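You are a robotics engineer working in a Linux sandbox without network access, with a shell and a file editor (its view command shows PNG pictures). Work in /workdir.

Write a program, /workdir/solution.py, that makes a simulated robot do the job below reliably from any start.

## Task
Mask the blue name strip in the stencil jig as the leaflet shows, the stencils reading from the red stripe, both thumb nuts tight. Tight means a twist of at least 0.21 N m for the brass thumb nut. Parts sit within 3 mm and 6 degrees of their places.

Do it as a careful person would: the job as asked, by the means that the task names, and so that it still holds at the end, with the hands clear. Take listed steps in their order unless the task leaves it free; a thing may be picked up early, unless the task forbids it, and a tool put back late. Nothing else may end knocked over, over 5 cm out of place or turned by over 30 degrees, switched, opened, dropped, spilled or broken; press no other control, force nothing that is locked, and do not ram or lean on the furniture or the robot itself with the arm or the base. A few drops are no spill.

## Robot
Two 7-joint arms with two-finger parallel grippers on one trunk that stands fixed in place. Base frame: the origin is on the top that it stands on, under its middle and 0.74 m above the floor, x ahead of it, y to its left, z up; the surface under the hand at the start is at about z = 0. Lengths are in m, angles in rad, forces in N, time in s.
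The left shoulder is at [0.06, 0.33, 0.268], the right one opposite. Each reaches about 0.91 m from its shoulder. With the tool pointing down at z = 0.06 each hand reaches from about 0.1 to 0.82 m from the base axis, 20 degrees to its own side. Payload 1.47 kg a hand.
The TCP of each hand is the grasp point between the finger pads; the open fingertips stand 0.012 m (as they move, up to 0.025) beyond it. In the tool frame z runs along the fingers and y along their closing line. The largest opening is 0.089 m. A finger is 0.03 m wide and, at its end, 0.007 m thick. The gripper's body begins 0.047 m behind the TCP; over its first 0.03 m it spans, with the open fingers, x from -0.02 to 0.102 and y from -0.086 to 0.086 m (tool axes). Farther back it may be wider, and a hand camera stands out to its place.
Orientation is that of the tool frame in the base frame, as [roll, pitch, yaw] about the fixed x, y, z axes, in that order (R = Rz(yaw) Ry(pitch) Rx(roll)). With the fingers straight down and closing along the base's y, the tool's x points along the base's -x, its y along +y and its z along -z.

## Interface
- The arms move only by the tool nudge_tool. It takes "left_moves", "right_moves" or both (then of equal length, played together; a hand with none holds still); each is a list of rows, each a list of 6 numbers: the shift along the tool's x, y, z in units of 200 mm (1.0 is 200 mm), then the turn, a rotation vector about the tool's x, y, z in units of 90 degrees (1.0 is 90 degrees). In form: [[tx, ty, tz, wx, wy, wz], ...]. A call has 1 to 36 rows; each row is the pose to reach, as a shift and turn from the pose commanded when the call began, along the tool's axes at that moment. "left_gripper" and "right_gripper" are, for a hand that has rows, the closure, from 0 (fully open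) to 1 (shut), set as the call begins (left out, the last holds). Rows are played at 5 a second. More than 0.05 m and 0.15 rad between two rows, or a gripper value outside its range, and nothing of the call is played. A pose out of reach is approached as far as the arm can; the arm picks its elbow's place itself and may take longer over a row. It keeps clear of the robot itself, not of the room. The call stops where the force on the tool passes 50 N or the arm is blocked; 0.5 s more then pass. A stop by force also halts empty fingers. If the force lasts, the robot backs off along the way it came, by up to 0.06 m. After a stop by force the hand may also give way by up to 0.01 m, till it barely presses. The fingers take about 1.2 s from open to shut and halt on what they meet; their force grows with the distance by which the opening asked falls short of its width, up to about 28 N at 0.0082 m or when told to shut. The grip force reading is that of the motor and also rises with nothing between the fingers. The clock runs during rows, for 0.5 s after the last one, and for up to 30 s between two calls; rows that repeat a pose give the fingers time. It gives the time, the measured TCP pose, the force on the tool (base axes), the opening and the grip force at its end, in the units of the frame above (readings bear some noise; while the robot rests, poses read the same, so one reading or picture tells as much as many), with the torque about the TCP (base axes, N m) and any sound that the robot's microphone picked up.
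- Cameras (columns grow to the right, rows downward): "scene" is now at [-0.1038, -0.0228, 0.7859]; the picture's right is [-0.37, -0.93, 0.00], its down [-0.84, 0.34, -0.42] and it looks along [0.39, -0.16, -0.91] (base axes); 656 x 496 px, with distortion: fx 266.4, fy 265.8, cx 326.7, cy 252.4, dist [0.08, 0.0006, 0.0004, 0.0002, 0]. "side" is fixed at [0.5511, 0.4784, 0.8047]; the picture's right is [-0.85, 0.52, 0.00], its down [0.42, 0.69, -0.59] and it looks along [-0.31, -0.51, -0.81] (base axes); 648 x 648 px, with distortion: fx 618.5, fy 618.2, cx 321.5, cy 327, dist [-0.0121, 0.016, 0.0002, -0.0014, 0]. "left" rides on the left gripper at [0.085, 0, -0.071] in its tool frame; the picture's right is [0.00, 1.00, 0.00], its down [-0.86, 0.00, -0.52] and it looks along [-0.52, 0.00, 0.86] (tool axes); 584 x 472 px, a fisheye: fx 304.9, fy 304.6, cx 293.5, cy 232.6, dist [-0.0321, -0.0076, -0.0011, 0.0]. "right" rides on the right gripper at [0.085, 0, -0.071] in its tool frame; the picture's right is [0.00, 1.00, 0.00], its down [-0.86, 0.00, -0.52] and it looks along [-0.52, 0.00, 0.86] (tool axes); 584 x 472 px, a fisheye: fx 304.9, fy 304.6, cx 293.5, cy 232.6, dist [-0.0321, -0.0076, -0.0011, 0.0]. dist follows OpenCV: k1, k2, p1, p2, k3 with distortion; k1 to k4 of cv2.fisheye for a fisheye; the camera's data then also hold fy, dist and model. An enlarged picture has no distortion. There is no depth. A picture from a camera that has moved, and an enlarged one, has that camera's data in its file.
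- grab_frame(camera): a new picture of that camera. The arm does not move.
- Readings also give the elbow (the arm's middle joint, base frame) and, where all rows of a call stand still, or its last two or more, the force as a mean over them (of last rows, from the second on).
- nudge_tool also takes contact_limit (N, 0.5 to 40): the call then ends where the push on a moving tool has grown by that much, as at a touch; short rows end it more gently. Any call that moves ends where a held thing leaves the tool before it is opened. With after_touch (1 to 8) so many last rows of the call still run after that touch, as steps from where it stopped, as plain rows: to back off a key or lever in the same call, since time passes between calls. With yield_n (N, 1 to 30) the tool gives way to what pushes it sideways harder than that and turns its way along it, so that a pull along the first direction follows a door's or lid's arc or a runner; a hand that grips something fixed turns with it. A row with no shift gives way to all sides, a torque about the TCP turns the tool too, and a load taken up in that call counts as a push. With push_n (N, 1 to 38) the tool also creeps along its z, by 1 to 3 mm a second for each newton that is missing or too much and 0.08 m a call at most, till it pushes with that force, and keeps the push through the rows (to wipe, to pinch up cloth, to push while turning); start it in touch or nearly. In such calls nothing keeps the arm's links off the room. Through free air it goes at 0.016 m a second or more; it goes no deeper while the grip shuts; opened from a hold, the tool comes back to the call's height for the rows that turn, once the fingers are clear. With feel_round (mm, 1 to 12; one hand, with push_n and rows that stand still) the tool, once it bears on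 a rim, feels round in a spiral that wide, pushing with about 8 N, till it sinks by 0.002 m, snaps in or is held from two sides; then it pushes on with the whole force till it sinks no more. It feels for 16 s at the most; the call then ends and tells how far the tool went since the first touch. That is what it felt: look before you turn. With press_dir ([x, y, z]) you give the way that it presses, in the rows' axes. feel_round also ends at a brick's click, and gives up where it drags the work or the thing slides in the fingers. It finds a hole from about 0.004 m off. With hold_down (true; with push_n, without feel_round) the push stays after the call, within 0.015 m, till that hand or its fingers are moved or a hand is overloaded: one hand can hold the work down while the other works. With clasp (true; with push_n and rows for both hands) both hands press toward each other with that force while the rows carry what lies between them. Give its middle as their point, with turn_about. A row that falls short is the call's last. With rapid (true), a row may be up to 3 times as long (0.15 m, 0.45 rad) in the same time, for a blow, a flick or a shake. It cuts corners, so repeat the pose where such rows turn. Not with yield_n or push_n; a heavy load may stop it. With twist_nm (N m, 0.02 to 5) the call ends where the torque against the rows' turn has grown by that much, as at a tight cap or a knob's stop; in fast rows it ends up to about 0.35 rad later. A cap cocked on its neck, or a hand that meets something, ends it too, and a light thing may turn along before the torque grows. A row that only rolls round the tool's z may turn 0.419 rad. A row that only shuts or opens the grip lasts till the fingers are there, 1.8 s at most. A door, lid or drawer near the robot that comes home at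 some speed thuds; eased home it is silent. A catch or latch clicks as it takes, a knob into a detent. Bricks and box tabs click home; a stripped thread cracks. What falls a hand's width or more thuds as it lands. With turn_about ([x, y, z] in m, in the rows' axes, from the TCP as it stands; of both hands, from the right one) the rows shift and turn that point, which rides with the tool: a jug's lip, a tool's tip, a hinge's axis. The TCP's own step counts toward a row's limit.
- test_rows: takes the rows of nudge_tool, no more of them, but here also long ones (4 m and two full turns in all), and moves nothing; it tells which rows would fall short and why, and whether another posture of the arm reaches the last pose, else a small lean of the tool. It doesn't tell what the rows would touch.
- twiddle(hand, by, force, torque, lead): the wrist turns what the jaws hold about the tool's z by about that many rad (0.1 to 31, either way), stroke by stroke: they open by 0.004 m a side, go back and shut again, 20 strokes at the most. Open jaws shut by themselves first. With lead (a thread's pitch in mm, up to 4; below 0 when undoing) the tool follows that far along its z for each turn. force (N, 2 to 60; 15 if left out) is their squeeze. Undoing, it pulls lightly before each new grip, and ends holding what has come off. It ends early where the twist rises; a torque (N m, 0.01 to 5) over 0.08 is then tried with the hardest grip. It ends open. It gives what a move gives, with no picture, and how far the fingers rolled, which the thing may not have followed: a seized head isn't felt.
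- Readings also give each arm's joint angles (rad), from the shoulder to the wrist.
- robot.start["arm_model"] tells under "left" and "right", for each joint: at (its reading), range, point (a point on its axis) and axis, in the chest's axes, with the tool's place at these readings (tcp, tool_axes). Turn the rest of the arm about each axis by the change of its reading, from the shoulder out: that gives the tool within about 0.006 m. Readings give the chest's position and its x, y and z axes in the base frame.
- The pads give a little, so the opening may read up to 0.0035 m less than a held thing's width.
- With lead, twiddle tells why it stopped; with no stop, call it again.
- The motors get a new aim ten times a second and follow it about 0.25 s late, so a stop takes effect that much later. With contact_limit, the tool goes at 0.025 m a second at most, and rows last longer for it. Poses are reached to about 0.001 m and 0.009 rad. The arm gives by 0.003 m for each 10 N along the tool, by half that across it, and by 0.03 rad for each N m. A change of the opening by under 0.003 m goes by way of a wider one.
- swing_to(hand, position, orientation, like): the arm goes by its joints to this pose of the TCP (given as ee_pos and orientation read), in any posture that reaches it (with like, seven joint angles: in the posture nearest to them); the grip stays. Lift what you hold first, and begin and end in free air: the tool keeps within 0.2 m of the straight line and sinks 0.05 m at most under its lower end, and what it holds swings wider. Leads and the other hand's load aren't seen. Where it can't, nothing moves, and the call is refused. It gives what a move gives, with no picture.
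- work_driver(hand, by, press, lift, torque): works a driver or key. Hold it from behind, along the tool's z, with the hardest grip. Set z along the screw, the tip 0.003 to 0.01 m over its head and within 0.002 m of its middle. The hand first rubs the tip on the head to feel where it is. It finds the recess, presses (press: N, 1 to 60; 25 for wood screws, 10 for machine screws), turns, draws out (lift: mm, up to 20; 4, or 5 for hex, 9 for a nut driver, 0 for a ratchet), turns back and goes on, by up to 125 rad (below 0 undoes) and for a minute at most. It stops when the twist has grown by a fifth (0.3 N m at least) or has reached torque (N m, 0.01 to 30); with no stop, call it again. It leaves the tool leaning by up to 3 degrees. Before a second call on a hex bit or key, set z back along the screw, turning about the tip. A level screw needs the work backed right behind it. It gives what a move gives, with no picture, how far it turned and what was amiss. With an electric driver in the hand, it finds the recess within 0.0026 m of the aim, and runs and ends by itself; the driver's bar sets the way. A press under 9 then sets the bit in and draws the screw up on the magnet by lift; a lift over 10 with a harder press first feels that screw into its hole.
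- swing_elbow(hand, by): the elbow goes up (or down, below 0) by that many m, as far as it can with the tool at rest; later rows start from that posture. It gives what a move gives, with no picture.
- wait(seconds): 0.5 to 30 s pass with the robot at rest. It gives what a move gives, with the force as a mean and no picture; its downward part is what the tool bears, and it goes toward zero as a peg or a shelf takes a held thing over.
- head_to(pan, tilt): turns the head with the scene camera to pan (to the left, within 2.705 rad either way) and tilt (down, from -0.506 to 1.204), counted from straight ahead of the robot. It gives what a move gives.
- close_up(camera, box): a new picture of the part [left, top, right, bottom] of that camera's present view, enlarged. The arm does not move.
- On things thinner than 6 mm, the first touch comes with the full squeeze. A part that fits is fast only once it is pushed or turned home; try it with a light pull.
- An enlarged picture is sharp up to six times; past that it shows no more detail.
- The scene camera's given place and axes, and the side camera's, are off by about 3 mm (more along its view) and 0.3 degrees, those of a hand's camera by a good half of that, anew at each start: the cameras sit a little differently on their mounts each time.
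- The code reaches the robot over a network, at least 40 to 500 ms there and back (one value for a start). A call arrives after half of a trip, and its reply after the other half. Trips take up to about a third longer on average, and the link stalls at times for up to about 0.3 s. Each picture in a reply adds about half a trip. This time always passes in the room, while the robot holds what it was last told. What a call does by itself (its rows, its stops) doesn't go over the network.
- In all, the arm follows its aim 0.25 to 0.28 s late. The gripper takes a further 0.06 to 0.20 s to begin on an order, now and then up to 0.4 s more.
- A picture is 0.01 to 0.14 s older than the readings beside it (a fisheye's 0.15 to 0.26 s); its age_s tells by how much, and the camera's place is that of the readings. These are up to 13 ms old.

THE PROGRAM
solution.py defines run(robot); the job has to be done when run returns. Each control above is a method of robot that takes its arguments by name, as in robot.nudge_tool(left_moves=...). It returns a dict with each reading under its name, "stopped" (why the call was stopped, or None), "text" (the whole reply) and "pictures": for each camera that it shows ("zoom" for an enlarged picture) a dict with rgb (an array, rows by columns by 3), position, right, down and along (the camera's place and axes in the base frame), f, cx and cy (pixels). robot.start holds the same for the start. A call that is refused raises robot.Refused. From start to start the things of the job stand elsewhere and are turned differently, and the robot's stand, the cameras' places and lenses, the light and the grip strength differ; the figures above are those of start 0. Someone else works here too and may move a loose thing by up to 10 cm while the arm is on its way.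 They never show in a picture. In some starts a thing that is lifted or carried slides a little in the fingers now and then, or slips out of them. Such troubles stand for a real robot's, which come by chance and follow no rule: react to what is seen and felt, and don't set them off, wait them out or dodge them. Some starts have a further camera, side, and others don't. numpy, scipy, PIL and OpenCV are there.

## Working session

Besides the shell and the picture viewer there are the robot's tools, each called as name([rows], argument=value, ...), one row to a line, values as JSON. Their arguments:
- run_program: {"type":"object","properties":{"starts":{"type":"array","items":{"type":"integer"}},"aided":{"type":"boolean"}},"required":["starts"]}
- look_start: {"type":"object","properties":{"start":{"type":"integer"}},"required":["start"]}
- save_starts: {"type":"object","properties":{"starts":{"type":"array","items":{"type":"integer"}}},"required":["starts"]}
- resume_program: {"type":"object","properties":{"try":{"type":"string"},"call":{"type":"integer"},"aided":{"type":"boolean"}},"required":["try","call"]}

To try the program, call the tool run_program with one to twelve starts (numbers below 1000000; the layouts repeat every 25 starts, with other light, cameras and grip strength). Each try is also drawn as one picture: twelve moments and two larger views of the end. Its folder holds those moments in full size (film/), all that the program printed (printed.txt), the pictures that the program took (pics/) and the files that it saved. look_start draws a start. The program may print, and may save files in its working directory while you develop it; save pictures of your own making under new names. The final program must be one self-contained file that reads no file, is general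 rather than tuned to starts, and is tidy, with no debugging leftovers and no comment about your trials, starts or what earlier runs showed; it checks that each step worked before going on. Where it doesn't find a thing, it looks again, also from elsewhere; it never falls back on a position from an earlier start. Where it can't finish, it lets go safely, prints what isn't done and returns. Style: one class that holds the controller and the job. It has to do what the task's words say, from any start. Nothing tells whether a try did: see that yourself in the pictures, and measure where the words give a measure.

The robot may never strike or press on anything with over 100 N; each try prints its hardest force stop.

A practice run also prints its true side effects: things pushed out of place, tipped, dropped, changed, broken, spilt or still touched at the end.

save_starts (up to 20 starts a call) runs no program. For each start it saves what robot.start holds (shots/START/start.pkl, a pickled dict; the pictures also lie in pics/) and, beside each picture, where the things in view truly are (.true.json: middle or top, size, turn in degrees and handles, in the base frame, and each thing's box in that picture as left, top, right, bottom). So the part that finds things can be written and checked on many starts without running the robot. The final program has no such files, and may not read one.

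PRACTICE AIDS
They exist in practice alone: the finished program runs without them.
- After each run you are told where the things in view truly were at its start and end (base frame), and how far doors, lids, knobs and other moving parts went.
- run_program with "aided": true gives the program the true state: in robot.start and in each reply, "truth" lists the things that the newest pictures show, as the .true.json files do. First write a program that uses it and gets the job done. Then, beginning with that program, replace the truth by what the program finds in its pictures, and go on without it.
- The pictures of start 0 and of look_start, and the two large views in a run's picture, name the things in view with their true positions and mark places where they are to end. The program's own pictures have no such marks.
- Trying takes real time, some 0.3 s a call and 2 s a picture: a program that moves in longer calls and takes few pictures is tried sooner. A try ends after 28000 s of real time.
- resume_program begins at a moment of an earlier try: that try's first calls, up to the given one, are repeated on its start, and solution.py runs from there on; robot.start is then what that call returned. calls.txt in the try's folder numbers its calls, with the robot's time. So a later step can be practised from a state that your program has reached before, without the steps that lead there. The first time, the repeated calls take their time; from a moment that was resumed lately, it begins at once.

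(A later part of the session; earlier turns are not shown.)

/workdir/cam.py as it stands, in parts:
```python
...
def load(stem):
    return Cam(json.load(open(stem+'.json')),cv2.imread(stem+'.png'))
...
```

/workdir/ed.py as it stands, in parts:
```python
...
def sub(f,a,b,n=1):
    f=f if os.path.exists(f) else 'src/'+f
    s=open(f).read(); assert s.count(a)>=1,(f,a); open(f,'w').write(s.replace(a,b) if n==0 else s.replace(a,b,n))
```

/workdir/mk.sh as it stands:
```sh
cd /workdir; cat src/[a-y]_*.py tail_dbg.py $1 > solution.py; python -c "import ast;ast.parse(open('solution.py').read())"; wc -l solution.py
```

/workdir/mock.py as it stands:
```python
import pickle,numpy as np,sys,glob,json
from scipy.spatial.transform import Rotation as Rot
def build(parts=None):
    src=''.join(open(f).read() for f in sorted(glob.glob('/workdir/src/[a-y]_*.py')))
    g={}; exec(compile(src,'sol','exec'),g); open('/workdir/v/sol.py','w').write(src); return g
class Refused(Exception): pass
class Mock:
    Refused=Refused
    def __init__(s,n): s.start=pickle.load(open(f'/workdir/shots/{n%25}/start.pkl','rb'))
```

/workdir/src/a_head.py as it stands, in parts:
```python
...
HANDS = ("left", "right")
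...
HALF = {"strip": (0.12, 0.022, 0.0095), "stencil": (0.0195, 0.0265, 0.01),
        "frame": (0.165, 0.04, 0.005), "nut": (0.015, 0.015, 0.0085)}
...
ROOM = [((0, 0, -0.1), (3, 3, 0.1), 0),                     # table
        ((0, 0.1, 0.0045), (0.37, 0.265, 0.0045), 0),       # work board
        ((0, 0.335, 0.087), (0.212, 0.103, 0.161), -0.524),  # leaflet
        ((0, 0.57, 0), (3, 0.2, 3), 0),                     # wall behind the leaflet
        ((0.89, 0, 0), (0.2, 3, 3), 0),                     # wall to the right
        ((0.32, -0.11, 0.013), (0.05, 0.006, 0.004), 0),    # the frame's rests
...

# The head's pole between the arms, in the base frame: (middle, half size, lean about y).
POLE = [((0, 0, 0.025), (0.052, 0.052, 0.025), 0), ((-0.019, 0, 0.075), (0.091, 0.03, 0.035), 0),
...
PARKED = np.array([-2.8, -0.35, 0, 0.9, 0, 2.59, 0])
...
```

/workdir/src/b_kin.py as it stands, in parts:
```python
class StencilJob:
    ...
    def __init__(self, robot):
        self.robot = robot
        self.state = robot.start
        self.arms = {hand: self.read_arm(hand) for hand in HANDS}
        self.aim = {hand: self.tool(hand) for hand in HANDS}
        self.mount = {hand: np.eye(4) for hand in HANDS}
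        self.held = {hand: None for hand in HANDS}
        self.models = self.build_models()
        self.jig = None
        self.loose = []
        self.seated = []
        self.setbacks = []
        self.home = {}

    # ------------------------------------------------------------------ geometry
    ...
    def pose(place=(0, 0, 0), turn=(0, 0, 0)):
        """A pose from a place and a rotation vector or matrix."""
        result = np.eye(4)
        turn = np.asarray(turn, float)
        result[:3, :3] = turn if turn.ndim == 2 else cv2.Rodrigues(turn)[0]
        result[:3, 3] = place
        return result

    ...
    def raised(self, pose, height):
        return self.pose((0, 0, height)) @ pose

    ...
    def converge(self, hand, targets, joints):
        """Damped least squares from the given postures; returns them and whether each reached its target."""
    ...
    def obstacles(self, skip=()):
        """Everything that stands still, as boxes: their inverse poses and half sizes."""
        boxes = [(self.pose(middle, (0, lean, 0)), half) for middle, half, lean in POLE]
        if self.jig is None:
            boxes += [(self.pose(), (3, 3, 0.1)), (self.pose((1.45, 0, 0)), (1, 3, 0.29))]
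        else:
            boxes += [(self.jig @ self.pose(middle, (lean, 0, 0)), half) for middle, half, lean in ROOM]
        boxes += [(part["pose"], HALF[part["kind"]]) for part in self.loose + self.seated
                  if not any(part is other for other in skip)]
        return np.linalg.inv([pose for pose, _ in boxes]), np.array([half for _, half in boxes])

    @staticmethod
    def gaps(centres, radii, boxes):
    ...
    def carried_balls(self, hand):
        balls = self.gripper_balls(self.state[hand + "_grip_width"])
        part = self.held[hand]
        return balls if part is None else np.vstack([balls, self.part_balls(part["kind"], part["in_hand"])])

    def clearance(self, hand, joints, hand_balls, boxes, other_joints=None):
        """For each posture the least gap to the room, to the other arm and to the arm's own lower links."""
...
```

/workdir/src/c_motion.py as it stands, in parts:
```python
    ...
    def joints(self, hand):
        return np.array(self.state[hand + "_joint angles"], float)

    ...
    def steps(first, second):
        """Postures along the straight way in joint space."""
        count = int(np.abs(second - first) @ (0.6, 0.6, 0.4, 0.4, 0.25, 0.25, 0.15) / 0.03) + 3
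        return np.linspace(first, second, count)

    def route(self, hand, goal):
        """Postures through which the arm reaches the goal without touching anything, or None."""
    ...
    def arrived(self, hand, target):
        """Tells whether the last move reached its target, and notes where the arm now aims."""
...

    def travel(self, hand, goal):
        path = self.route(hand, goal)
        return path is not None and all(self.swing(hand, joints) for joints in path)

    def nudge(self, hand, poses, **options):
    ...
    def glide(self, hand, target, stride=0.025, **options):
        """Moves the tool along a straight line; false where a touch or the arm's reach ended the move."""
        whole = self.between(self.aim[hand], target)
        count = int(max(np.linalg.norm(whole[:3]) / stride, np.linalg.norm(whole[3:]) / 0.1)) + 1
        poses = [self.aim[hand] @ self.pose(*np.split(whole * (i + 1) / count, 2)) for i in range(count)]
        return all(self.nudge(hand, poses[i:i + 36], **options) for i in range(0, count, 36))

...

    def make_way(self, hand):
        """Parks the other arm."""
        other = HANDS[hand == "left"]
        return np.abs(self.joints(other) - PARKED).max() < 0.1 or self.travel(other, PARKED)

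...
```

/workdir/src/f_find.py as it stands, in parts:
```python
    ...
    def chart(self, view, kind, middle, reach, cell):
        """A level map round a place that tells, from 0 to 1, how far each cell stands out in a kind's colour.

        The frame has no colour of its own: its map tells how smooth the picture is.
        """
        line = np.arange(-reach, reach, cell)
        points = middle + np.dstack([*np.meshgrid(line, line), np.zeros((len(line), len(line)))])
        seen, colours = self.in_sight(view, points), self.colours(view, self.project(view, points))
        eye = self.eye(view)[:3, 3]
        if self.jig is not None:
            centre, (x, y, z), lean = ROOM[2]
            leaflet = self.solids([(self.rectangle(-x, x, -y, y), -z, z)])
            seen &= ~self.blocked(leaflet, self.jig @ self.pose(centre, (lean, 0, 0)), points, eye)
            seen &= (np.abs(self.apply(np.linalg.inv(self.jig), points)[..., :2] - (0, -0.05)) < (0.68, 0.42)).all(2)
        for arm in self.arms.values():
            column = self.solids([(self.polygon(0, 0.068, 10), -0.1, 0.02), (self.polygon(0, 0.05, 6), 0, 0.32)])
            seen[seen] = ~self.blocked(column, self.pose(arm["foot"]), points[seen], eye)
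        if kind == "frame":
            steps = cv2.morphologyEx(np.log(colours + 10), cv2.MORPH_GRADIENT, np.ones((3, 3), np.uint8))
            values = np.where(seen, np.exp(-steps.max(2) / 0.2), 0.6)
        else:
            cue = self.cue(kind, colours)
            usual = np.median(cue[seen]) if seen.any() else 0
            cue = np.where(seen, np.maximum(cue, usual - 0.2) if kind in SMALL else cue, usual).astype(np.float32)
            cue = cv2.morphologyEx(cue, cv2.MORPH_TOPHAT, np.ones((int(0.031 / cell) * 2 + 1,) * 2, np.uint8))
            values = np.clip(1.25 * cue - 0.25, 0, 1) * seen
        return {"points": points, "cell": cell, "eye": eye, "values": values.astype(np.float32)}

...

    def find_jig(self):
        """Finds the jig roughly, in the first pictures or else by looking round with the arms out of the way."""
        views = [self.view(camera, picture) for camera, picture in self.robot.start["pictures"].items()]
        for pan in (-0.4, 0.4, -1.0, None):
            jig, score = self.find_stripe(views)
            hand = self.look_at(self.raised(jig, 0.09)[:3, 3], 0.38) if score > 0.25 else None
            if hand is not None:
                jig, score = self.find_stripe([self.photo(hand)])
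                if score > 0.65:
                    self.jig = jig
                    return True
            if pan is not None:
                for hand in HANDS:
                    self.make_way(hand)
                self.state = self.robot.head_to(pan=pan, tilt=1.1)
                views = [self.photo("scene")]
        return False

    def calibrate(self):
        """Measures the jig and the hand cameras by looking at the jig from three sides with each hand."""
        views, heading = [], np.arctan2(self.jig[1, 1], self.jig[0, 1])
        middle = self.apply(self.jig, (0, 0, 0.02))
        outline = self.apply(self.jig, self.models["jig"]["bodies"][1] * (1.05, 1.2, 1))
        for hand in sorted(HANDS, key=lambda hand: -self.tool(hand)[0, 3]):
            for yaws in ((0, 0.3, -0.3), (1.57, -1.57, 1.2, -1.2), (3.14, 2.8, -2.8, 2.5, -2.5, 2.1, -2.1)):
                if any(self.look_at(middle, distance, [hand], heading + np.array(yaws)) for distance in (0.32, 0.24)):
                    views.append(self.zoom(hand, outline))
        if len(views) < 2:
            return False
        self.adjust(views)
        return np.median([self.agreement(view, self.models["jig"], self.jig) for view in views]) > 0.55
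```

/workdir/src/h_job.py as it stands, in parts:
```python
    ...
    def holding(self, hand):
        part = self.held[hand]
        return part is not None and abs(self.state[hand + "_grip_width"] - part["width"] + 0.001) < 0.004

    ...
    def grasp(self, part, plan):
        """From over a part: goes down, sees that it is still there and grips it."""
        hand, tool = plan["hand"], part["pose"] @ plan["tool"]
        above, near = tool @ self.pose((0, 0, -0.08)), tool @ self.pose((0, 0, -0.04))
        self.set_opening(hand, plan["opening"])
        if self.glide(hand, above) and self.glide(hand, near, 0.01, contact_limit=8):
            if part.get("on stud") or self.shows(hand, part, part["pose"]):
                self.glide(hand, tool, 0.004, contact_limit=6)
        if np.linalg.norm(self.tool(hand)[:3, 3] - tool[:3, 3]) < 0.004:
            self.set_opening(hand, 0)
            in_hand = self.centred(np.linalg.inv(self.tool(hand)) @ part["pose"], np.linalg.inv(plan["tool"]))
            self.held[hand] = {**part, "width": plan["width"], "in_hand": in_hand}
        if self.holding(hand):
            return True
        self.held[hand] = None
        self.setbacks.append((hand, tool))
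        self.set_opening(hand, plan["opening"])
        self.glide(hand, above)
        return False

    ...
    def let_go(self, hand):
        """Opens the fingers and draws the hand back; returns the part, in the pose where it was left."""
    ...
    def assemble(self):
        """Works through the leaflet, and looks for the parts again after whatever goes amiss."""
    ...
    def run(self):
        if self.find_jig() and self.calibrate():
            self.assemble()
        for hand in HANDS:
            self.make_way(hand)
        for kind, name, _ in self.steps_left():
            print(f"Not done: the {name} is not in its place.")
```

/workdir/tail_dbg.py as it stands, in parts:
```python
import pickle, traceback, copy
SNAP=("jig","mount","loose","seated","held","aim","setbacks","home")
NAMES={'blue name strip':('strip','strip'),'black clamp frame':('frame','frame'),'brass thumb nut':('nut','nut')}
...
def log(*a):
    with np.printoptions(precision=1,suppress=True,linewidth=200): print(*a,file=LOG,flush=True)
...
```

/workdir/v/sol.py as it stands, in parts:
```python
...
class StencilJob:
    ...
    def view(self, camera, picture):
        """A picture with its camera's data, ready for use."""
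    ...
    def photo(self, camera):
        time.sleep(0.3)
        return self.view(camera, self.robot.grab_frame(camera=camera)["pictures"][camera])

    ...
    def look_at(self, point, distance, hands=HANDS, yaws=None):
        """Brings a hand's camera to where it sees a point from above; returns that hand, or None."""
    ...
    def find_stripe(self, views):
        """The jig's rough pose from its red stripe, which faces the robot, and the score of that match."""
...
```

```bash
cd /workdir; cat > t16.py <<'E'
import pickle,numpy as np,glob,json,sys
from mock import *
g=build(); SJ=g['StencilJob']
class M(Mock):
    def __init__(s,n): s.start=pickle.load(open(f'/workdir/shots/{n}/start.pkl','rb'))
for s in sorted(int(p.split('/')[-1]) for p in glob.glob('shots/*')):
    R=M(s); D=R.start; J=SJ(R)
    T=[t for c in D['pictures'] for t in json.load(open(f'shots/{s}/pics/000_{c}.true.json')) ] if isinstance(json.load(open(f'shots/{s}/pics/000_scene.true.json')),list) else None
    if T is None: T=[t for c in D['pictures'] for t in json.load(open(f'shots/{s}/pics/000_{c}.true.json'))['things']]
    tj=[t for t in T if 'jig' in t['name']]
    out=''
    for cams in (['scene','side','left','right'],['scene','left','right']):
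        jig,score=J.find_stripe([J.view(c,D['pictures'][c]) for c in cams])
        e=np.round((jig[:2,3]-tj[0]['centre'][:2])*1000) if tj else jig[:2,3]
        out+=f' | {score:.2f} {e} {np.degrees(np.arctan2(jig[0,0],-jig[1,0])):.0f}'
    print(s,s%25,np.round(D['left_ee_pos'],2),np.round(D['right_ee_pos'],2),out,flush=True)
E
head -c 600 shots/23/pics/000_side.true.json; echo; python t16.py
```

```text
{"time_s": 0.0, "things": [{"name": "blue name strip", "centre": [0.234, -0.01, 0.019], "size": [0.24, 0.044, 0.019], "yaw": -114.0, "tilt": 0, "foot_top_z": [0.009, 0.028], "box": [290, 380, 435, 447]}, {"name": "arrow stencil", "centre": [0.181, 0.213, 0.015], "size": [0.039, 0.053, 0.02], "yaw": 60.0, "tilt": 11, "foot_top_z": [0.0, 0.029], "box": [214, 441, 249, 481]}, {"name": "one stencil", "centre": [0.397, 0.299, 0.019], "size": [0.039, 0.053, 0.02], "yaw": -170.0, "tilt": 0, "foot_top_z": [0.009, 0.029], "box": [153, 327, 190, 356]}, {"name": "zero stencil", "centre": [0.391, 0.415, 0
0 0 [0.39 0.07 0.34] [ 0.39 -0.25  0.34]  | 0.85 [-2. -1.] 0 | 0.89 [-2. -1.] 0
1 1 [0.41 0.35 0.29] [ 0.39 -0.04  0.31]  | 0.92 [-1. -4.] 0 | 0.91 [-1. -1.] 0
2 2 [0.34 0.2  0.36] [ 0.43 -0.16  0.29]  | 0.83 [-1. -0.] 0 | 0.91 [-1. -3.] 0
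3 3 [0.42 0.33 0.3 ] [ 0.48 -0.12  0.27]  | 0.87 [2. 5.] 0 | 0.74 [5. 5.] 0
4 4 [ 0.38 -0.08  0.32] [ 0.07 -0.73  0.31]  | 0.95 [-2.  3.] 0 | 0.95 [-2.  3.] 0
5 5 [0.38 0.08 0.33] [ 0.38 -0.27  0.32]  | 0.98 [-1. -3.] 0 | 0.95 [-1. -3.] 0
6 6 [0.39 0.25 0.32] [ 0.46 -0.06  0.26]  | 0.69 [-2.  1.] 0 | 0.83 [-5. -5.] 0
7 7 [0.4  0.22 0.31] [ 0.36 -0.16  0.35]  | 0.77 [2. 9.] 0 | 0.77 [2. 9.] 0
8 8 [0.35 0.17 0.34] [ 0.36 -0.15  0.34]  | 0.93 [-1. -3.] 0 | 0.98 [-1. -3.] 0
9 9 [0.35 0.53 0.25] [0.46 0.04 0.27]  | 0.69 [ 7. -9.] 0 | 0.93 [ 7. -9.] 0
10 10 [0.44 0.28 0.26] [ 0.37 -0.13  0.3 ]  | 0.88 [-1. -1.] 0 | 0.88 [-1. -1.] 0
11 11 [0.35 0.39 0.33] [ 0.46 -0.03  0.28]  | 0.57 [2. 2.] 0 | 0.78 [2. 2.] 0
12 12 [0.41 0.48 0.28] [0.46 0.01 0.35]  | 0.93 [-1. -0.] 0 | 0.86 [-1. -0.] 0
13 13 [0.33 0.21 0.35] [ 0.43 -0.17  0.26]  | 0.99 [-2.  1.] 0 | 0.99 [-2.  1.] 0
14 14 [0.42 0.2  0.26] [ 0.44 -0.14  0.28]  | 0.80 [ 2. -0.] 0 | 0.76 [ 2. -0.] 0
15 15 [0.43 0.18 0.29] [ 0.42 -0.2   0.32]  | 0.71 [-1. -9.] 0 | 0.86 [-4.  6.] 0
16 16 [0.33 0.32 0.36] [ 0.46 -0.01  0.26]  | 0.53 [5. 2.] 0 | 0.63 [8. 5.] 0
17 17 [ 0.39 -0.04  0.29] [ 0.07 -0.73  0.33]  | 0.74 [-1. -1.] 0 | 0.74 [-1. -1.] 0
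18 18 [0.36 0.4  0.35] [0.46 0.03 0.34]  | 0.93 [-4. -1.] 0 | 0.93 [-4. -1.] 0
19 19 [0.37 0.14 0.33] [ 0.37 -0.13  0.31]  | 0.63 [-4.  9.] 0 | 0.73 [-1. -0.] 0
20 20 [0.45 0.1  0.27] [ 0.43 -0.27  0.32]  | 0.83 [ 4. -1.] 0 | 0.83 [-2.  2.] 0
21 21 [0.43 0.18 0.27] [ 0.37 -0.12  0.3 ]  | 0.95 [-4.  3.] 0 | 0.95 [-4.  3.] 0
22 22 [0.42 0.49 0.32] [0.46 0.01 0.32]  | 0.62 [ 2. -1.] 0 | 0.63 [-7. -7.] -2
23 23 [0.38 0.26 0.34] [ 0.66 -0.33  0.22]  | 0.92 [-1. -1.] 0 | 0.97 [ 2. -1.] 0
24 24 [0.48 0.1  0.31] [ 0.39 -0.24  0.29]  | 0.79 [-5.  2.] 0 | 0.94 [-2. -4.] 0
29 4 [ 0.46 -0.06  0.26] [ 0.07 -0.73  0.29]  | 0.83 [-2. -3.] 0 | 0.75 [-2. -3.] 0
34 9 [0.42 0.51 0.35] [0.46 0.01 0.25]  | 0.87 [1. 3.] 0 | 0.90 [1. 3.] 0
37 12 [0.42 0.47 0.29] [0.46 0.   0.32]  | 0.92 [-4. -0.] 0 | 0.92 [-4. -0.] 0
42 17 [ 0.39 -0.06  0.33] [ 0.07 -0.73  0.36]  | 0.88 [-4. -1.] 0 | 0.89 [-4. -1.] 0
48 23 [0.41 0.35 0.28] [ 0.43 -0.33  0.28]  | 0.97 [-1.  2.] 0 | 0.97 [-1. -1.] 0
54 4 [ 0.46 -0.03  0.26] [ 0.07 -0.73  0.35]  | 0.96 [ 0.32  -0.563] 0 | 0.97 [ 0.32  -0.566] 0
67 17 [ 0.46 -0.06  0.25] [ 0.07 -0.73  0.32]  | 0.89 [-1. -1.] 0 | 0.91 [-1. -1.] 0
73 23 [0.43 0.31 0.28] [ 0.55 -0.33  0.28]  | 0.64 [-4.  2.] 0 | 0.93 [2. 5.] 0
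98 23 [0.37 0.27 0.36] [ 0.67 -0.33  0.22]  | 0.89 [2. 5.] 0 | 0.89 [2. 5.] 0
123 23 [0.4  0.23 0.32] [ 0.67 -0.33  0.22]  | 0.91 [-4.  5.] 0 | 0.90 [-4.  5.] 0
1001 1 [0.44 0.37 0.26] [ 0.39 -0.06  0.33]  | 0.95 [-1.  2.] 0 | 0.99 [-1.  2.] 0
2002 2 [0.33 0.21 0.36] [ 0.38 -0.1   0.32]  | 0.97 [-1. -0.] 0 | 0.97 [-1. -0.] 0
3003 3 [0.29 0.66 0.27] [ 0.45 -0.12  0.29]  | 0.92 [-4.  2.] 0 | 0.91 [-1.  2.] 0
40005 5 [0.44 0.14 0.29] [ 0.41 -0.21  0.25]  | 0.82 [-1. -0.] 0 | 0.98 [-1. -0.] 0
50010 10 [0.39 0.25 0.3 ] [ 0.37 -0.13  0.3 ]  | 0.89 [-1. -1.] 0 | 0.89 [-1. -1.] 0
60012 12 [0.37 0.52 0.33] [0.39 0.04 0.35]  | 0.94 [-1. -0.] 0 | 0.94 [-1. -0.] 0
700014 14 [0.37 0.13 0.35] [ 0.42 -0.2   0.32]  | 0.76 [-1. -0.] 0 | 0.90 [-4. -3.] 0
800016 16 [0.21 0.7  0.3 ] [0.46 0.01 0.27]  | 0.82 [-1. -1.] 0 | 0.82 [-1. -1.] 0
900020 20 [0.38 0.09 0.33] [ 0.41 -0.21  0.29]  | 0.83 [ 1. -1.] 0 | 0.89 [ 1. -1.] 0
999024 24 [0.38 0.07 0.33] [ 0.33 -0.21  0.36]  | 0.66 [-2.  2.] 0 | 0.72 [1. 5.] 0
```

```bash
cd /workdir; cat ed.py; python - <<'E'
from ed import sub
sub('b_kin.py','''        if self.jig is None:
            boxes += [(self.pose(), (3, 3, 0.1)), (self.pose((1.45, 0, 0)), (1, 3, 0.29))]
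        else:
            boxes += [(self.jig @ self.pose(middle, (lean, 0, 0)), half) for middle, half, lean in ROOM]
        boxes += [(part["pose"], HALF[part["kind"]]) for part in self.loose + self.seated
                  if not any(part is other for other in skip)]
''','''        if self.jig is None:
            boxes.append((self.pose(FAR_SIDE[0]), FAR_SIDE[1]))
        else:
            boxes += [(self.jig @ self.pose(middle, (lean, 0, 0)), half) for middle, half, lean in ROOM]
        if not self.loose + self.seated:
            boxes.append((self.pose(TABLE_LAYER[0]), TABLE_LAYER[1]))
        boxes += [(part["pose"], HALF[part["kind"]]) for part in self.loose + self.seated
                  if not any(part is other for other in skip)]
''')
sub('b_kin.py','''        self.home = {}
''','''        self.knocks = 0
        self.home = {}
''')
sub('a_head.py','''# The head's pole''','''# What the arms keep out of, in the base frame, till the jig is found and till the parts are: (middle, half size).
FAR_SIDE = ((1.5, 0, 0), (1, 3, 0.3))
TABLE_LAYER = ((0, 0, 0), (3, 3, 0.06))

# The head's pole''')
sub('c_motion.py','''            return False
        return self.arrived(hand, tools[-1])
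''','''            return False
        if self.state["stopped"] and "held thing" not in self.state["stopped"]:
            self.knocks += 1
            self.setbacks.append((hand, tools[-1]))
        return self.arrived(hand, tools[-1])
''')
sub('c_motion.py','''    def travel(self, hand, goal):
        path = self.route(hand, goal)
''','''    def travel(self, hand, goal):
        """Takes the arm to a posture; after a few knocks the room is no longer trusted, and the arms stay."""
        path = self.route(hand, goal) if self.knocks < 3 else None
''')
sub('c_motion.py','''    def make_way(self''','''    def withdraw(self, hand):
        """Draws a hand that is far out straight back and a little up, ready to stop at a touch."""
        excess = self.aim[hand][0, 3] - 0.45
        if excess > 0.04:
            self.glide(hand, self.pose((-excess, 0, 0.3 * excess)) @ self.aim[hand], contact_limit=10)

    def make_way(self''')
sub('f_find.py','''        if self.jig is not None:
            centre''','''        if kind != "stripe":
            centre''')
s=open('src/f_find.py').read(); a=s.index('    def find_jig'); b=s.index('    def calibrate')
s=s[:a]+'''    def find_jig(self):
        """Finds the jig in the first pictures, or else by looking round, and makes sure of it from close by."""
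        views = [self.view(camera, picture) for camera, picture in self.robot.start["pictures"].items()]
        for hand in HANDS:
            self.withdraw(hand)
        for y in (None, -0.1, 0.2, -0.45):
            if y is not None:
                hand = self.look_at((0.3, y, 0.1), 0.4)
                views = [self.photo("scene"), *([self.photo(hand)] if hand else [])]
            self.jig, score = self.find_stripe(views)
            hand = self.look_at(self.raised(self.jig, 0.09)[:3, 3], 0.38) if score > 0.4 else None
            if hand is not None:
                self.jig, score = self.find_stripe([self.photo(hand)])
                if score > 0.6:
                    return True
            self.jig = None
        return False

'''+s[b:]
open('src/f_find.py','w').write(s)
sub('h_job.py','''        if self.holding(hand):
            self.glide(hand, self.raised(self.aim[hand], -self.aim[hand][2, 3]), 0.005, contact_limit=5)
            self.let_go(hand)
        return False
''','''        self.set_down(hand)
        return False

    def set_down(self, hand):
        """Lowers whatever the hand holds till it rests on something, and lets go."""
        if self.holding(hand):
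            self.glide(hand, self.raised(self.aim[hand], -self.aim[hand][2, 3]), 0.005, contact_limit=5)
            self.let_go(hand)
''')
sub('h_job.py','''        if self.find_jig() and self.calibrate():
            self.assemble()
        for hand in HANDS:
            self.make_way(hand)
''','''        try:
            if self.find_jig() and self.calibrate():
                self.assemble()
        except self.robot.Refused as refusal:
            print(f"The robot refused a call: {refusal}")
        for hand in HANDS:
            self.set_down(hand)
        for hand in HANDS:
            self.make_way(hand)
''')
E
cat > t17.py <<'E'
# offline: first moves with a kinematic mock
import pickle,numpy as np,glob,json,sys,time
from mock import *
g=build(); SJ=g['StencilJob']; PARKED=g['PARKED']
class M(Mock):
    def __init__(s,n): s.start=pickle.load(open(f'/workdir/shots/{n}/start.pkl','rb'))
for s in sorted(int(p.split('/')[-1]) for p in glob.glob('shots/*')):
    R=M(s); D=R.start; J=SJ(R); J.state=dict(D)
    J.jig,score=J.find_stripe([J.view(c,D['pictures'][c]) for c in D['pictures']])
    out=[]
    for h in ('left','right'):
        ex=J.aim[h][0,3]-0.45
        if ex>0.04:
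            q,ok=J.converge(h,(J.pose((-ex,0,.3*ex))@J.aim[h])[None],J.joints(h)[None]); J.state[h+'_joint angles']=q[0]; out.append(f'withdraw {h} {ok}')
        out.append(f"{J.clearance(h,J.joints(h)[None],J.carried_balls(h),J.obstacles())[0]*1000:.0f}")
    def swing(hand,goal):
        way=J.steps(J.joints(hand),goal); c=J.clearance(hand,way,J.carried_balls(hand),J.obstacles()).min()
        J.state[hand+'_joint angles']=goal; out.append(f'{hand[0]}:{c*1000:.0f}'); return True
    J.swing=swing
    hand=J.look_at(J.raised(J.jig,0.09)[:3,3],0.38)
    print(s,hand,out,flush=True)
E
python t17.py
```

```text
import os; os.chdir('/workdir')
def sub(f,a,b,n=1):
    f=f if os.path.exists(f) else 'src/'+f
    s=open(f).read(); assert s.count(a)>=1,(f,a); open(f,'w').write(s.replace(a,b) if n==0 else s.replace(a,b,n))
0 left ['126', '126', 'r:90', 'l:70']
1 right ['141', '141', 'l:89', 'r:141']
2 left ['141', '141', 'r:65', 'l:141']
3 right ['117', '141', 'l:115', 'r:141']
4 right ['141', '141', 'l:75', 'r:117']
5 right ['141', '141', 'l:115', 'r:141']
6 right ['136', '134', 'l:95', 'r:134']
7 right ['141', '141', 'l:110', 'r:141']
8 right ['128', '128', 'l:103', 'r:141']
9 right ['133', '141', 'l:116', 'r:141']
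10 right ['141', '141', 'l:92', 'r:141']
11 right ['104', '141', 'l:104', 'r:141']
12 right ['136', '141', 'l:116', 'r:141']
13 left ['141', '141', 'r:141', 'r:26', 'l:141']
14 right ['141', '141', 'l:112', 'r:141']
15 right ['141', '141', 'l:113', 'r:141']
16 right ['141', '141', 'l:83', 'r:141']
17 right ['141', '141', 'l:116', 'r:124']
18 right ['113', '141', 'l:113', 'r:141']
19 right ['68', '68', 'l:68', 'r:141']
20 right ['141', '141', 'l:115', 'r:141']
21 right ['116', '116', 'l:113', 'r:141']
22 right ['141', '141', 'l:115', 'r:141']
23 left ['141', 'withdraw right [ True]', '141', 'r:44', 'r:23', 'l:141']
24 right ['138', '141', 'l:93', 'r:141']
29 right ['141', '141', 'l:30', 'r:118']
34 right ['141', '127', 'l:116', 'r:127']
37 right ['141', '141', 'l:116', 'r:141']
42 right ['141', '141', 'l:116', 'r:124']
48 left ['141', '92', 'r:92', 'r:36', 'l:141']
54 right ['141', '141', 'l:44', 'r:118']
67 right ['141', '141', 'l:80', 'r:127']
73 right ['141', 'withdraw right [ True]', '47', 'l:86', 'r:43']
98 left ['141', 'withdraw right [ True]', '141', 'r:37', 'r:17', 'l:141']
123 left ['141', 'withdraw right [ True]', '141', 'r:37', 'r:17', 'l:141']
1001 right ['129', '141', 'l:115', 'r:141']
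2002 right ['121', '121', 'l:97', 'r:141']
3003 left ['141', '141', 'r:46', 'r:24', 'l:141']
40005 right ['141', '141', 'l:114', 'r:141']
50010 right ['141', '141', 'l:107', 'r:141']
60012 right ['136', '141', 'l:115', 'r:141']
700014 left ['141', '141', 'r:92', 'l:141']
800016 right ['141', '141', 'l:116', 'r:141']
900020 left ['115', '115', 'r:95', 'l:73']
999024 right ['101', '101', 'l:101', 'r:141']
```

```bash
cd /workdir; python - <<'E'
from ed import sub
sub('a_head.py','((0.89, 0, 0), (0.2, 3, 3), 0), ','((0.87, 0, 0), (0.2, 3, 3), 0), ')
sub('tail_dbg.py','"setbacks","home")','"setbacks","home","knocks")')
E
sh mk.sh; python t17.py | awk '{print}' | grep -E "None|withdraw|^3003|^13 |^48 "
```

```text
1514 solution.py
13 left ['141', '141', 'r:118', 'r:68', 'l:141']
23 left ['141', 'withdraw right [ True]', '141', 'r:87', 'r:108', 'l:141']
48 left ['141', '72', 'r:72', 'r:16', 'l:141']
73 right ['141', 'withdraw right [ True]', '27', 'l:86', 'r:27']
98 left ['141', 'withdraw right [ True]', '141', 'r:81', 'r:108', 'l:141']
123 left ['141', 'withdraw right [ True]', '141', 'r:81', 'r:108', 'l:141']
3003 left ['141', '141', 'r:123', 'r:108', 'l:141']
```

run_program(starts=[98,3003,40005,7,8,50010,11,60012], aided=true)

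```text
start 98: the program ran to its end; ended at 1010 s after 374 calls; force stops 0; side effects: none; picture: runs/027_start98/film.png
truly, at the start (base frame, m): blue name strip middle [0.234, -0.01, 0.019], turned -114.0 degrees; arrow stencil middle [0.181, 0.213, 0.015], turned 60.0 degrees; one stencil middle [0.397, 0.299, 0.019], turned -170.0 degrees; zero stencil middle [0.391, 0.415, 0.01], turned -99.0 degrees; zero stencil middle [0.215, 0.302, 0.015], turned 90.0 degrees; letter stencil middle [0.488, 0.203, 0.019], turned -173.0 degrees; star stencil middle [0.475, 0.099, 0.019], turned 144.0 degrees; black clamp frame middle [0.313, -0.331, 0.02], turned 174.0 degrees; brass thumb nut middle [0.33, -0.231, 0.018], turned -68.0 degrees; brass thumb nut middle [0.122, -0.11, 0.009], turned 2.0 degrees; stencil leaflet middle [0.636, -0.01, 0.142], turned -90.0 degrees; stencil work board middle [0.472, -0.01, 0.009], turned -90.0 degrees; stencil jig middle [0.372, -0.01, 0.036], turned -90.0 degrees
truly, at the end (base frame, m): blue name strip middle [0.372, -0.009, 0.031], turned -90.0 degrees; arrow stencil middle [0.373, 0.091, 0.033], turned -90.0 degrees; one stencil middle [0.372, 0.051, 0.033], turned -90.0 degrees; zero stencil middle [0.373, 0.011, 0.033], turned 90.0 degrees; zero stencil middle [0.372, -0.029, 0.033], turned 90.0 degrees; letter stencil middle [0.373, -0.069, 0.033], turned -90.0 degrees; star stencil middle [0.372, -0.109, 0.033], turned -90.0 degrees; black clamp frame middle [0.372, -0.01, 0.048], turned -90.0 degrees; brass thumb nut middle [0.372, -0.155, 0.062], turned -144.0 degrees; brass thumb nut middle [0.372, 0.137, 0.062], turned 53.0 degrees
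seated 10 t 1010 calls 374

start 3003: the program ran to its end; ended at 980 s after 402 calls; force stops 0; side effects: none; picture: runs/027_start3003/film.png
truly, at the start (base frame, m): blue name strip middle [0.252, -0.01, 0.019], turned -90.0 degrees; arrow stencil middle [0.478, 0.327, 0.019], turned 48.0 degrees; one stencil middle [0.528, 0.248, 0.019], turned -39.0 degrees; zero stencil middle [0.092, 0.161, 0.01], turned 7.0 degrees; zero stencil middle [0.127, 0.011, 0.01], turned 78.0 degrees; letter stencil middle [0.34, 0.35, 0.015], turned 160.0 degrees; star stencil middle [0.247, 0.251, 0.019], turned -5.0 degrees; black clamp frame middle [0.401, -0.412, 0.013], turned -77.0 degrees; brass thumb nut middle [0.166, -0.138, 0.009], turned -154.0 degrees; brass thumb nut middle [0.17, -0.238, 0.009], turned 158.0 degrees; stencil leaflet middle [0.636, -0.01, 0.142], turned -90.0 degrees; stencil jig middle [0.372, -0.01, 0.036], turned -90.0 degrees; stencil work board middle [0.472, -0.01, 0.009], turned -90.0 degrees
truly, at the end (base frame, m): blue name strip middle [0.371, -0.009, 0.031], turned -90.0 degrees; arrow stencil middle [0.372, 0.091, 0.033], turned -90.0 degrees; one stencil middle [0.372, 0.051, 0.033], turned -90.0 degrees; zero stencil middle [0.371, 0.011, 0.033], turned -90.0 degrees; zero stencil middle [0.371, -0.029, 0.033], turned 90.0 degrees; letter stencil middle [0.371, -0.069, 0.033], turned -90.0 degrees; star stencil middle [0.371, -0.109, 0.033], turned -90.0 degrees; black clamp frame middle [0.372, -0.009, 0.048], turned 90.0 degrees; brass thumb nut middle [0.372, 0.137, 0.062], turned -113.0 degrees; brass thumb nut middle [0.372, -0.155, 0.062], turned 24.0 degrees
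seated 10 t 980 calls 402

start 40005: the program ran to its end; ended at 792 s after 329 calls; force stops 0; side effects: none; picture: runs/027_start40005/film.png
truly, at the start (base frame, m): blue name strip middle [0.193, -0.182, 0.017], turned 106.0 degrees; arrow stencil middle [0.507, 0.249, 0.019], turned -60.0 degrees; one stencil middle [0.209, 0.068, 0.015], turned -79.0 degrees; zero stencil middle [0.306, 0.222, 0.019], turned -122.0 degrees; zero stencil middle [0.49, 0.009, 0.019], turned 155.0 degrees; letter stencil middle [0.402, 0.172, 0.019], turned 61.0 degrees; star stencil middle [0.183, 0.23, 0.015], turned 109.0 degrees; black clamp frame middle [0.392, -0.425, 0.022], turned 0.0 degrees; brass thumb nut middle [0.475, -0.302, 0.018], turned -158.0 degrees; brass thumb nut middle [0.446, -0.515, 0.009], turned 42.0 degrees; stencil jig middle [0.372, -0.11, 0.036], turned -90.0 degrees; stencil work board middle [0.472, -0.11, 0.009], turned -90.0 degrees; stencil leaflet middle [0.636, -0.11, 0.142], turned -90.0 degrees
truly, at the end (base frame, m): blue name strip middle [0.372, -0.11, 0.031], turned -90.0 degrees; arrow stencil middle [0.372, -0.01, 0.033], turned -90.0 degrees; one stencil middle [0.372, -0.05, 0.033], turned -90.0 degrees; zero stencil middle [0.372, -0.09, 0.033], turned -90.0 degrees; zero stencil middle [0.372, -0.13, 0.033], turned 90.0 degrees; letter stencil middle [0.372, -0.17, 0.033], turned -90.0 degrees; star stencil middle [0.372, -0.21, 0.033], turned -90.0 degrees; black clamp frame middle [0.372, -0.11, 0.048], turned 90.0 degrees; brass thumb nut middle [0.372, 0.036, 0.062], turned 175.0 degrees; brass thumb nut middle [0.372, -0.256, 0.062], turned 84.0 degrees
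seated 10 t 792 calls 329

start 7: the program ran to its end; ended at 1000 s after 386 calls; force stops 0; side effects: none; picture: runs/027_start7/film.png
truly, at the start (base frame, m): blue name strip middle [0.252, -0.11, 0.019], turned -90.0 degrees; arrow stencil middle [0.531, 0.252, 0.019], turned 86.0 degrees; one stencil middle [0.197, 0.166, 0.015], turned 143.0 degrees; zero stencil middle [0.452, 0.253, 0.015], turned -4.0 degrees; zero stencil middle [0.468, 0.044, 0.019], turned 171.0 degrees; letter stencil middle [0.462, 0.17, 0.019], turned -14.0 degrees; star stencil middle [0.366, 0.275, 0.015], turned 120.0 degrees; black clamp frame middle [0.239, -0.433, 0.02], turned -1.0 degrees; brass thumb nut middle [0.135, -0.198, 0.009], turned -113.0 degrees; brass thumb nut middle [0.477, -0.03, 0.018], turned 16.0 degrees; stencil jig middle [0.372, -0.11, 0.036], turned -90.0 degrees; stencil work board middle [0.472, -0.11, 0.009], turned -90.0 degrees; stencil leaflet middle [0.636, -0.11, 0.142], turned -90.0 degrees
truly, at the end (base frame, m): blue name strip middle [0.372, -0.11, 0.031], turned -90.0 degrees; arrow stencil middle [0.373, -0.01, 0.033], turned -90.0 degrees; one stencil middle [0.372, -0.051, 0.033], turned -90.0 degrees; zero stencil middle [0.373, -0.13, 0.033], turned -90.0 degrees; zero stencil middle [0.372, -0.09, 0.033], turned -90.0 degrees; letter stencil middle [0.372, -0.17, 0.033], turned -91.0 degrees; star stencil middle [0.373, -0.211, 0.033], turned -90.0 degrees; black clamp frame middle [0.372, -0.11, 0.048], turned 90.0 degrees; brass thumb nut middle [0.372, -0.256, 0.062], turned 144.0 degrees; brass thumb nut middle [0.373, 0.036, 0.062], turned -5.0 degrees
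seated 10 t 999 calls 386

start 8: the program ran to its end; ended at 909 s after 306 calls; force stops 0; side effects: none; picture: runs/027_start8/film.png
truly, at the start (base frame, m): blue name strip middle [0.188, -0.101, 0.016], turned 70.0 degrees; arrow stencil middle [0.469, 0.02, 0.019], turned -23.0 degrees; one stencil middle [0.406, 0.334, 0.01], turned -13.0 degrees; zero stencil middle [0.317, 0.316, 0.01], turned 119.0 degrees; zero stencil middle [0.136, 0.097, 0.01], turned 31.0 degrees; letter stencil middle [0.547, 0.153, 0.019], turned -117.0 degrees; star stencil middle [0.466, 0.192, 0.019], turned -95.0 degrees; black clamp frame middle [0.409, -0.507, 0.013], turned -108.0 degrees; brass thumb nut middle [0.258, -0.265, 0.018], turned 142.0 degrees; brass thumb nut middle [0.463, -0.113, 0.018], turned -108.0 degrees; stencil jig middle [0.372, -0.11, 0.036], turned -90.0 degrees; stencil work board middle [0.472, -0.11, 0.009], turned -90.0 degrees; stencil leaflet middle [0.636, -0.11, 0.142], turned -90.0 degrees
truly, at the end (base frame, m): blue name strip middle [0.372, -0.109, 0.031], turned 90.0 degrees; arrow stencil middle [0.372, -0.01, 0.033], turned -90.0 degrees; one stencil middle [0.373, -0.049, 0.033], turned -90.0 degrees; zero stencil middle [0.373, -0.089, 0.033], turned 90.0 degrees; zero stencil middle [0.372, -0.129, 0.033], turned 90.0 degrees; letter stencil middle [0.372, -0.169, 0.033], turned -90.0 degrees; star stencil middle [0.372, -0.209, 0.033], turned -90.0 degrees; black clamp frame middle [0.372, -0.109, 0.048], turned 90.0 degrees; brass thumb nut middle [0.372, 0.037, 0.062], turned 145.0 degrees; brass thumb nut middle [0.372, -0.255, 0.062], turned 144.0 degrees
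seated 10 t 908 calls 306

start 50010: the program ran to its end; ended at 972 s after 406 calls; force stops 0; side effects: none; picture: runs/027_start50010/film.png
truly, at the start (base frame, m): blue name strip middle [0.268, -0.013, 0.019], turned 93.0 degrees; arrow stencil middle [0.332, 0.371, 0.015], turned 67.0 degrees; one stencil middle [0.177, -0.063, 0.01], turned 138.0 degrees; zero stencil middle [0.355, 0.221, 0.019], turned -58.0 degrees; zero stencil middle [0.544, 0.27, 0.019], turned -34.0 degrees; letter stencil middle [0.473, 0.188, 0.019], turned -54.0 degrees; star stencil middle [0.27, 0.267, 0.019], turned 179.0 degrees; black clamp frame middle [0.392, -0.325, 0.022], turned 0.0 degrees; brass thumb nut middle [0.362, -0.244, 0.018], turned 97.0 degrees; brass thumb nut middle [0.502, -0.154, 0.018], turned 113.0 degrees; stencil jig middle [0.372, -0.01, 0.036], turned -90.0 degrees; stencil work board middle [0.472, -0.01, 0.009], turned -90.0 degrees; stencil leaflet middle [0.636, -0.01, 0.142], turned -90.0 degrees
truly, at the end (base frame, m): blue name strip middle [0.371, -0.01, 0.031], turned 90.0 degrees; arrow stencil middle [0.371, 0.09, 0.033], turned -90.0 degrees; one stencil middle [0.371, 0.05, 0.033], turned -90.0 degrees; zero stencil middle [0.37, 0.011, 0.033], turned -90.0 degrees; zero stencil middle [0.371, -0.03, 0.033], turned 90.0 degrees; letter stencil middle [0.371, -0.07, 0.033], turned -90.0 degrees; star stencil middle [0.37, -0.11, 0.033], turned -90.0 degrees; black clamp frame middle [0.371, -0.01, 0.048], turned 90.0 degrees; brass thumb nut middle [0.371, -0.156, 0.062], turned 54.0 degrees; brass thumb nut middle [0.371, 0.136, 0.062], turned 85.0 degrees
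seated 10 t 972 calls 406

start 11: the program ran to its end; ended at 940 s after 355 calls; force stops 0; side effects: none; picture: runs/027_start11/film.png
truly, at the start (base frame, m): blue name strip middle [0.252, -0.01, 0.019], turned -90.0 degrees; arrow stencil middle [0.19, 0.041, 0.014], turned 179.0 degrees; one stencil middle [0.489, 0.292, 0.019], turned -64.0 degrees; zero stencil middle [0.082, 0.089, 0.01], turned -62.0 degrees; zero stencil middle [0.35, 0.383, 0.015], turned 151.0 degrees; letter stencil middle [0.484, 0.038, 0.019], turned -122.0 degrees; star stencil middle [0.266, 0.37, 0.015], turned -76.0 degrees; black clamp frame middle [0.335, -0.336, 0.02], turned 168.0 degrees; brass thumb nut middle [0.24, -0.183, 0.018], turned -25.0 degrees; brass thumb nut middle [0.126, -0.096, 0.009], turned -21.0 degrees; stencil leaflet middle [0.636, -0.01, 0.142], turned -90.0 degrees; stencil work board middle [0.472, -0.01, 0.009], turned -90.0 degrees; stencil jig middle [0.372, -0.01, 0.036], turned -90.0 degrees
truly, at the end (base frame, m): blue name strip middle [0.372, -0.01, 0.031], turned -90.0 degrees; arrow stencil middle [0.372, 0.09, 0.033], turned -89.0 degrees; one stencil middle [0.372, 0.05, 0.033], turned -90.0 degrees; zero stencil middle [0.372, -0.03, 0.033], turned -90.0 degrees; zero stencil middle [0.372, 0.01, 0.033], turned 90.0 degrees; letter stencil middle [0.372, -0.07, 0.033], turned -90.0 degrees; star stencil middle [0.372, -0.11, 0.033], turned -90.0 degrees; black clamp frame middle [0.372, -0.011, 0.048], turned -90.0 degrees; brass thumb nut middle [0.373, -0.156, 0.062], turned -63.0 degrees; brass thumb nut middle [0.372, 0.136, 0.062], turned 55.0 degrees
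seated 10 t 940 calls 355

start 60012: the program ran to its end; ended at 857 s after 335 calls; force stops 0; side effects: none; picture: runs/027_start60012/film.png
truly, at the start (base frame, m): blue name strip middle [0.233, 0.117, 0.019], turned -74.0 degrees; arrow stencil middle [0.226, 0.458, 0.01], turned 22.0 degrees; one stencil middle [0.487, 0.404, 0.015], turned 0.0 degrees; zero stencil middle [0.41, 0.328, 0.019], turned -45.0 degrees; zero stencil middle [0.217, 0.328, 0.019], turned 144.0 degrees; letter stencil middle [0.412, 0.427, 0.015], turned 106.0 degrees; star stencil middle [0.335, 0.426, 0.015], turned -169.0 degrees; black clamp frame middle [0.353, -0.337, 0.016], turned -14.0 degrees; brass thumb nut middle [0.486, -0.074, 0.018], turned 42.0 degrees; brass thumb nut middle [0.265, -0.052, 0.018], turned -47.0 degrees; stencil jig middle [0.372, 0.04, 0.036], turned -90.0 degrees; stencil leaflet middle [0.636, 0.04, 0.142], turned -90.0 degrees; stencil work board middle [0.472, 0.04, 0.009], turned -90.0 degrees
truly, at the end (base frame, m): blue name strip middle [0.372, 0.04, 0.031], turned -90.0 degrees; arrow stencil middle [0.373, 0.14, 0.033], turned -90.0 degrees; one stencil middle [0.373, 0.1, 0.033], turned -90.0 degrees; zero stencil middle [0.372, 0.06, 0.033], turned -90.0 degrees; zero stencil middle [0.372, 0.02, 0.033], turned -90.0 degrees; letter stencil middle [0.372, -0.02, 0.033], turned -90.0 degrees; star stencil middle [0.372, -0.06, 0.033], turned -90.0 degrees; black clamp frame middle [0.373, 0.04, 0.048], turned 90.0 degrees; brass thumb nut middle [0.372, -0.107, 0.062], turned -6.0 degrees; brass thumb nut middle [0.372, 0.185, 0.062], turned -92.0 degrees
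seated 10 t 857 calls 335
```

```bash
cd /workdir; cat > lg.sh <<'E'
for d in runs/$1_start*; do echo "== $d"; grep -E "calibrate|FAILED|wrench|REFUSED|arrived|SOUND|review \[|attempt .*\[|put_back|Traceback|Error|STOP (swing|nudge_tool.*(force|left the))" $d/log.txt | sed -e 's/stopped\( in row [0-9]*\)\? (\(left\|right\) hand)//' -e 's/; the commanded.*//' -e 's/array//g' | awk '/wrench/{m=0;for(i=4;i<=NF;i++){v=$i;gsub(/[\[\],]/,"",v); if(v+0>m)m=v+0}; print $1,$2,"wrench max",m,"n",NF-3; next}{print}' | cut -c1-150;  echo -n "  detours $(grep -c 'DETOUR' $d/log.txt) low shows: "; grep shows $d/log.txt | awk '{print $5,$4}' | sort -n | head -4 | tr '\n' ';'; echo -n " low held: "; grep " held " $d/log.txt | grep -v STOP| awk '{print $4}' | sort -n | head -2 | tr '\n' ';'; echo -n " retries: "; grep " lowered " $d/log.txt | awk '$4>2.0' | wc -l; done
E
sh lg.sh 027
```

```text
== runs/027_start11
#27 t48 calibrate True [371.9 -10.5] 1.7 [([-1.3, -0.3, -1.9, -1.3, -0.7, -0.4]), ([0.5, 1. , 0.4, 1.7, 0.7, 0.4])]
#224 t413 lift FAILED
#224 t413 attempt frame [[0.364, -0.343, 0.0]]
#303 t701 wrench max 0.28 n 18
#346 t922 wrench max 0.32 n 18
  detours 0 low shows: 0.65 nut;0.65 nut;0.69 frame;0.71 nut; low held: 0.74;0.77; retries: 0
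== runs/027_start3003
#29 t49 calibrate True [372.4  -8.8] -1.3 [([-0.8,  0.2,  0.4,  1.5,  2. ,  0.5]), ([ 0.2,  1. , -0.3,  1.4,  0.8,  0.4])]
#124 t211 grasp FAILED
#124 t211 attempt zero [[0.092, 0.161, 0.011]]
#330 t712 wrench max 0.37 n 18
#393 t966 wrench max 0.35 n 18
  detours 4 low shows: 0.03 zero;0.62 nut;0.63 nut;0.72 frame; low held: 0.71;0.77; retries: 6
== runs/027_start40005
#28 t50 calibrate True [ 372.  -109.3] 0.9 [([ 0.5, -0. ,  0.8, -1.4, -1.8, -0.6]), ([ 0.6,  0.7, -0.3, -1.9, -0.5, -0.3])]
#267 t569 wrench max 0.4 n 12
#280 t584 grasp FAILED
#280 t584 attempt nut [[0.447, -0.514, 0.009]]
#322 t782 wrench max 0.41 n 17
  detours 0 low shows: 0.00 nut;0.69 nut;0.70 frame;0.70 nut; low held: 0.75;0.77; retries: 2
== runs/027_start50010
#27 t47 calibrate True [371.6  -9.7] 2.5 [([ 1.4,  1.3,  1.4, -0.4, -1. , -0.8]), ([ 1.2, -0.2,  1.5,  0.2,  0.5,  0.3])]
#117 t183 attempt one []
#349 t720 wrench max 0.38 n 18
#397 t955 wrench max 0.34 n 18
  detours 0 low shows: 0.64 nut;0.66 nut;0.69 frame;0.69 nut; low held: 0.66;0.70; retries: 8
== runs/027_start60012
#27 t47 calibrate True [373.2  41. ] -1.2 [([-0.8,  0.8, -0.6,  0. ,  1.4,  2.1]), ([-0.5,  2.3,  0.7,  2.4,  1.3, -1.2])]
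#283 t626 wrench max 0.41 n 2
#327 t845 wrench max 0.36 n 18
  detours 0 low shows: 0.65 nut;0.66 frame;0.66 nut;0.72 nut; low held: 0.71;0.72; retries: 8
== runs/027_start7
#27 t51 calibrate True [ 371.9 -109.3] 0.4 [([ 1.6, -1.7,  0. , -0.8,  1.1,  0.8]), ([ 1.9,  1. ,  1.4, -0.3,  2.6, -0. ])]
#195 t375 arrived short [ 1. -1.  5. -0.  4.  3.] []
#197 t379 arrived short [-1.  1. -4. -1. -5. -1.] []
#270 t649 wrench max 0.36 n 18
#300 t701 attempt nut []
#377 t983 wrench max 0.39 n 18
  detours 8 low shows: 0.61 nut;0.63 nut;0.66 nut;0.69 nut; low held: 0.74;0.78; retries: 0
== runs/027_start8
#27 t56 calibrate True [ 371.9 -109.3] -0.6 [([ 0.6, -0.7,  0.2, -1.6,  2.7,  1. ]), ([ 0.5, -0.3,  0.6,  1.2,  3.2,  0.7])]
#255 t665 wrench max 0.4 n 2
#298 t893 wrench max 0.39 n 18
  detours 0 low shows: 0.62 nut;0.65 strip;0.66 frame;0.67 nut; low held: 0.73;0.76; retries: 0
== runs/027_start98
#29 t65 calibrate True [372.4  -9.6] -0.2 [([-0.9,  0.6, -2. , -0.6,  1. , -0.7]), ([ 1.3,  0.7, -0.7,  0.6,  0.8,  1.2])]
#142 t273 arrived short [-0. -0. 15. -1. -1. -1.] []
#144 t276 grasp FAILED
#144 t276 attempt zero [[0.215, 0.301, 0.016]]
#167 t324 arrived short [-0. -1. 16. -0. -2. -2.] []
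#169 t327 grasp FAILED
#169 t327 attempt zero [[0.214, 0.302, 0.015]]
#338 t793 wrench max 0.41 n 7
#365 t993 wrench max 0.46 n 2
  detours 2 low shows: 0.68 frame;0.69 nut;0.76 frame;0.77 nut; low held: 0.73;0.75; retries: 0
```

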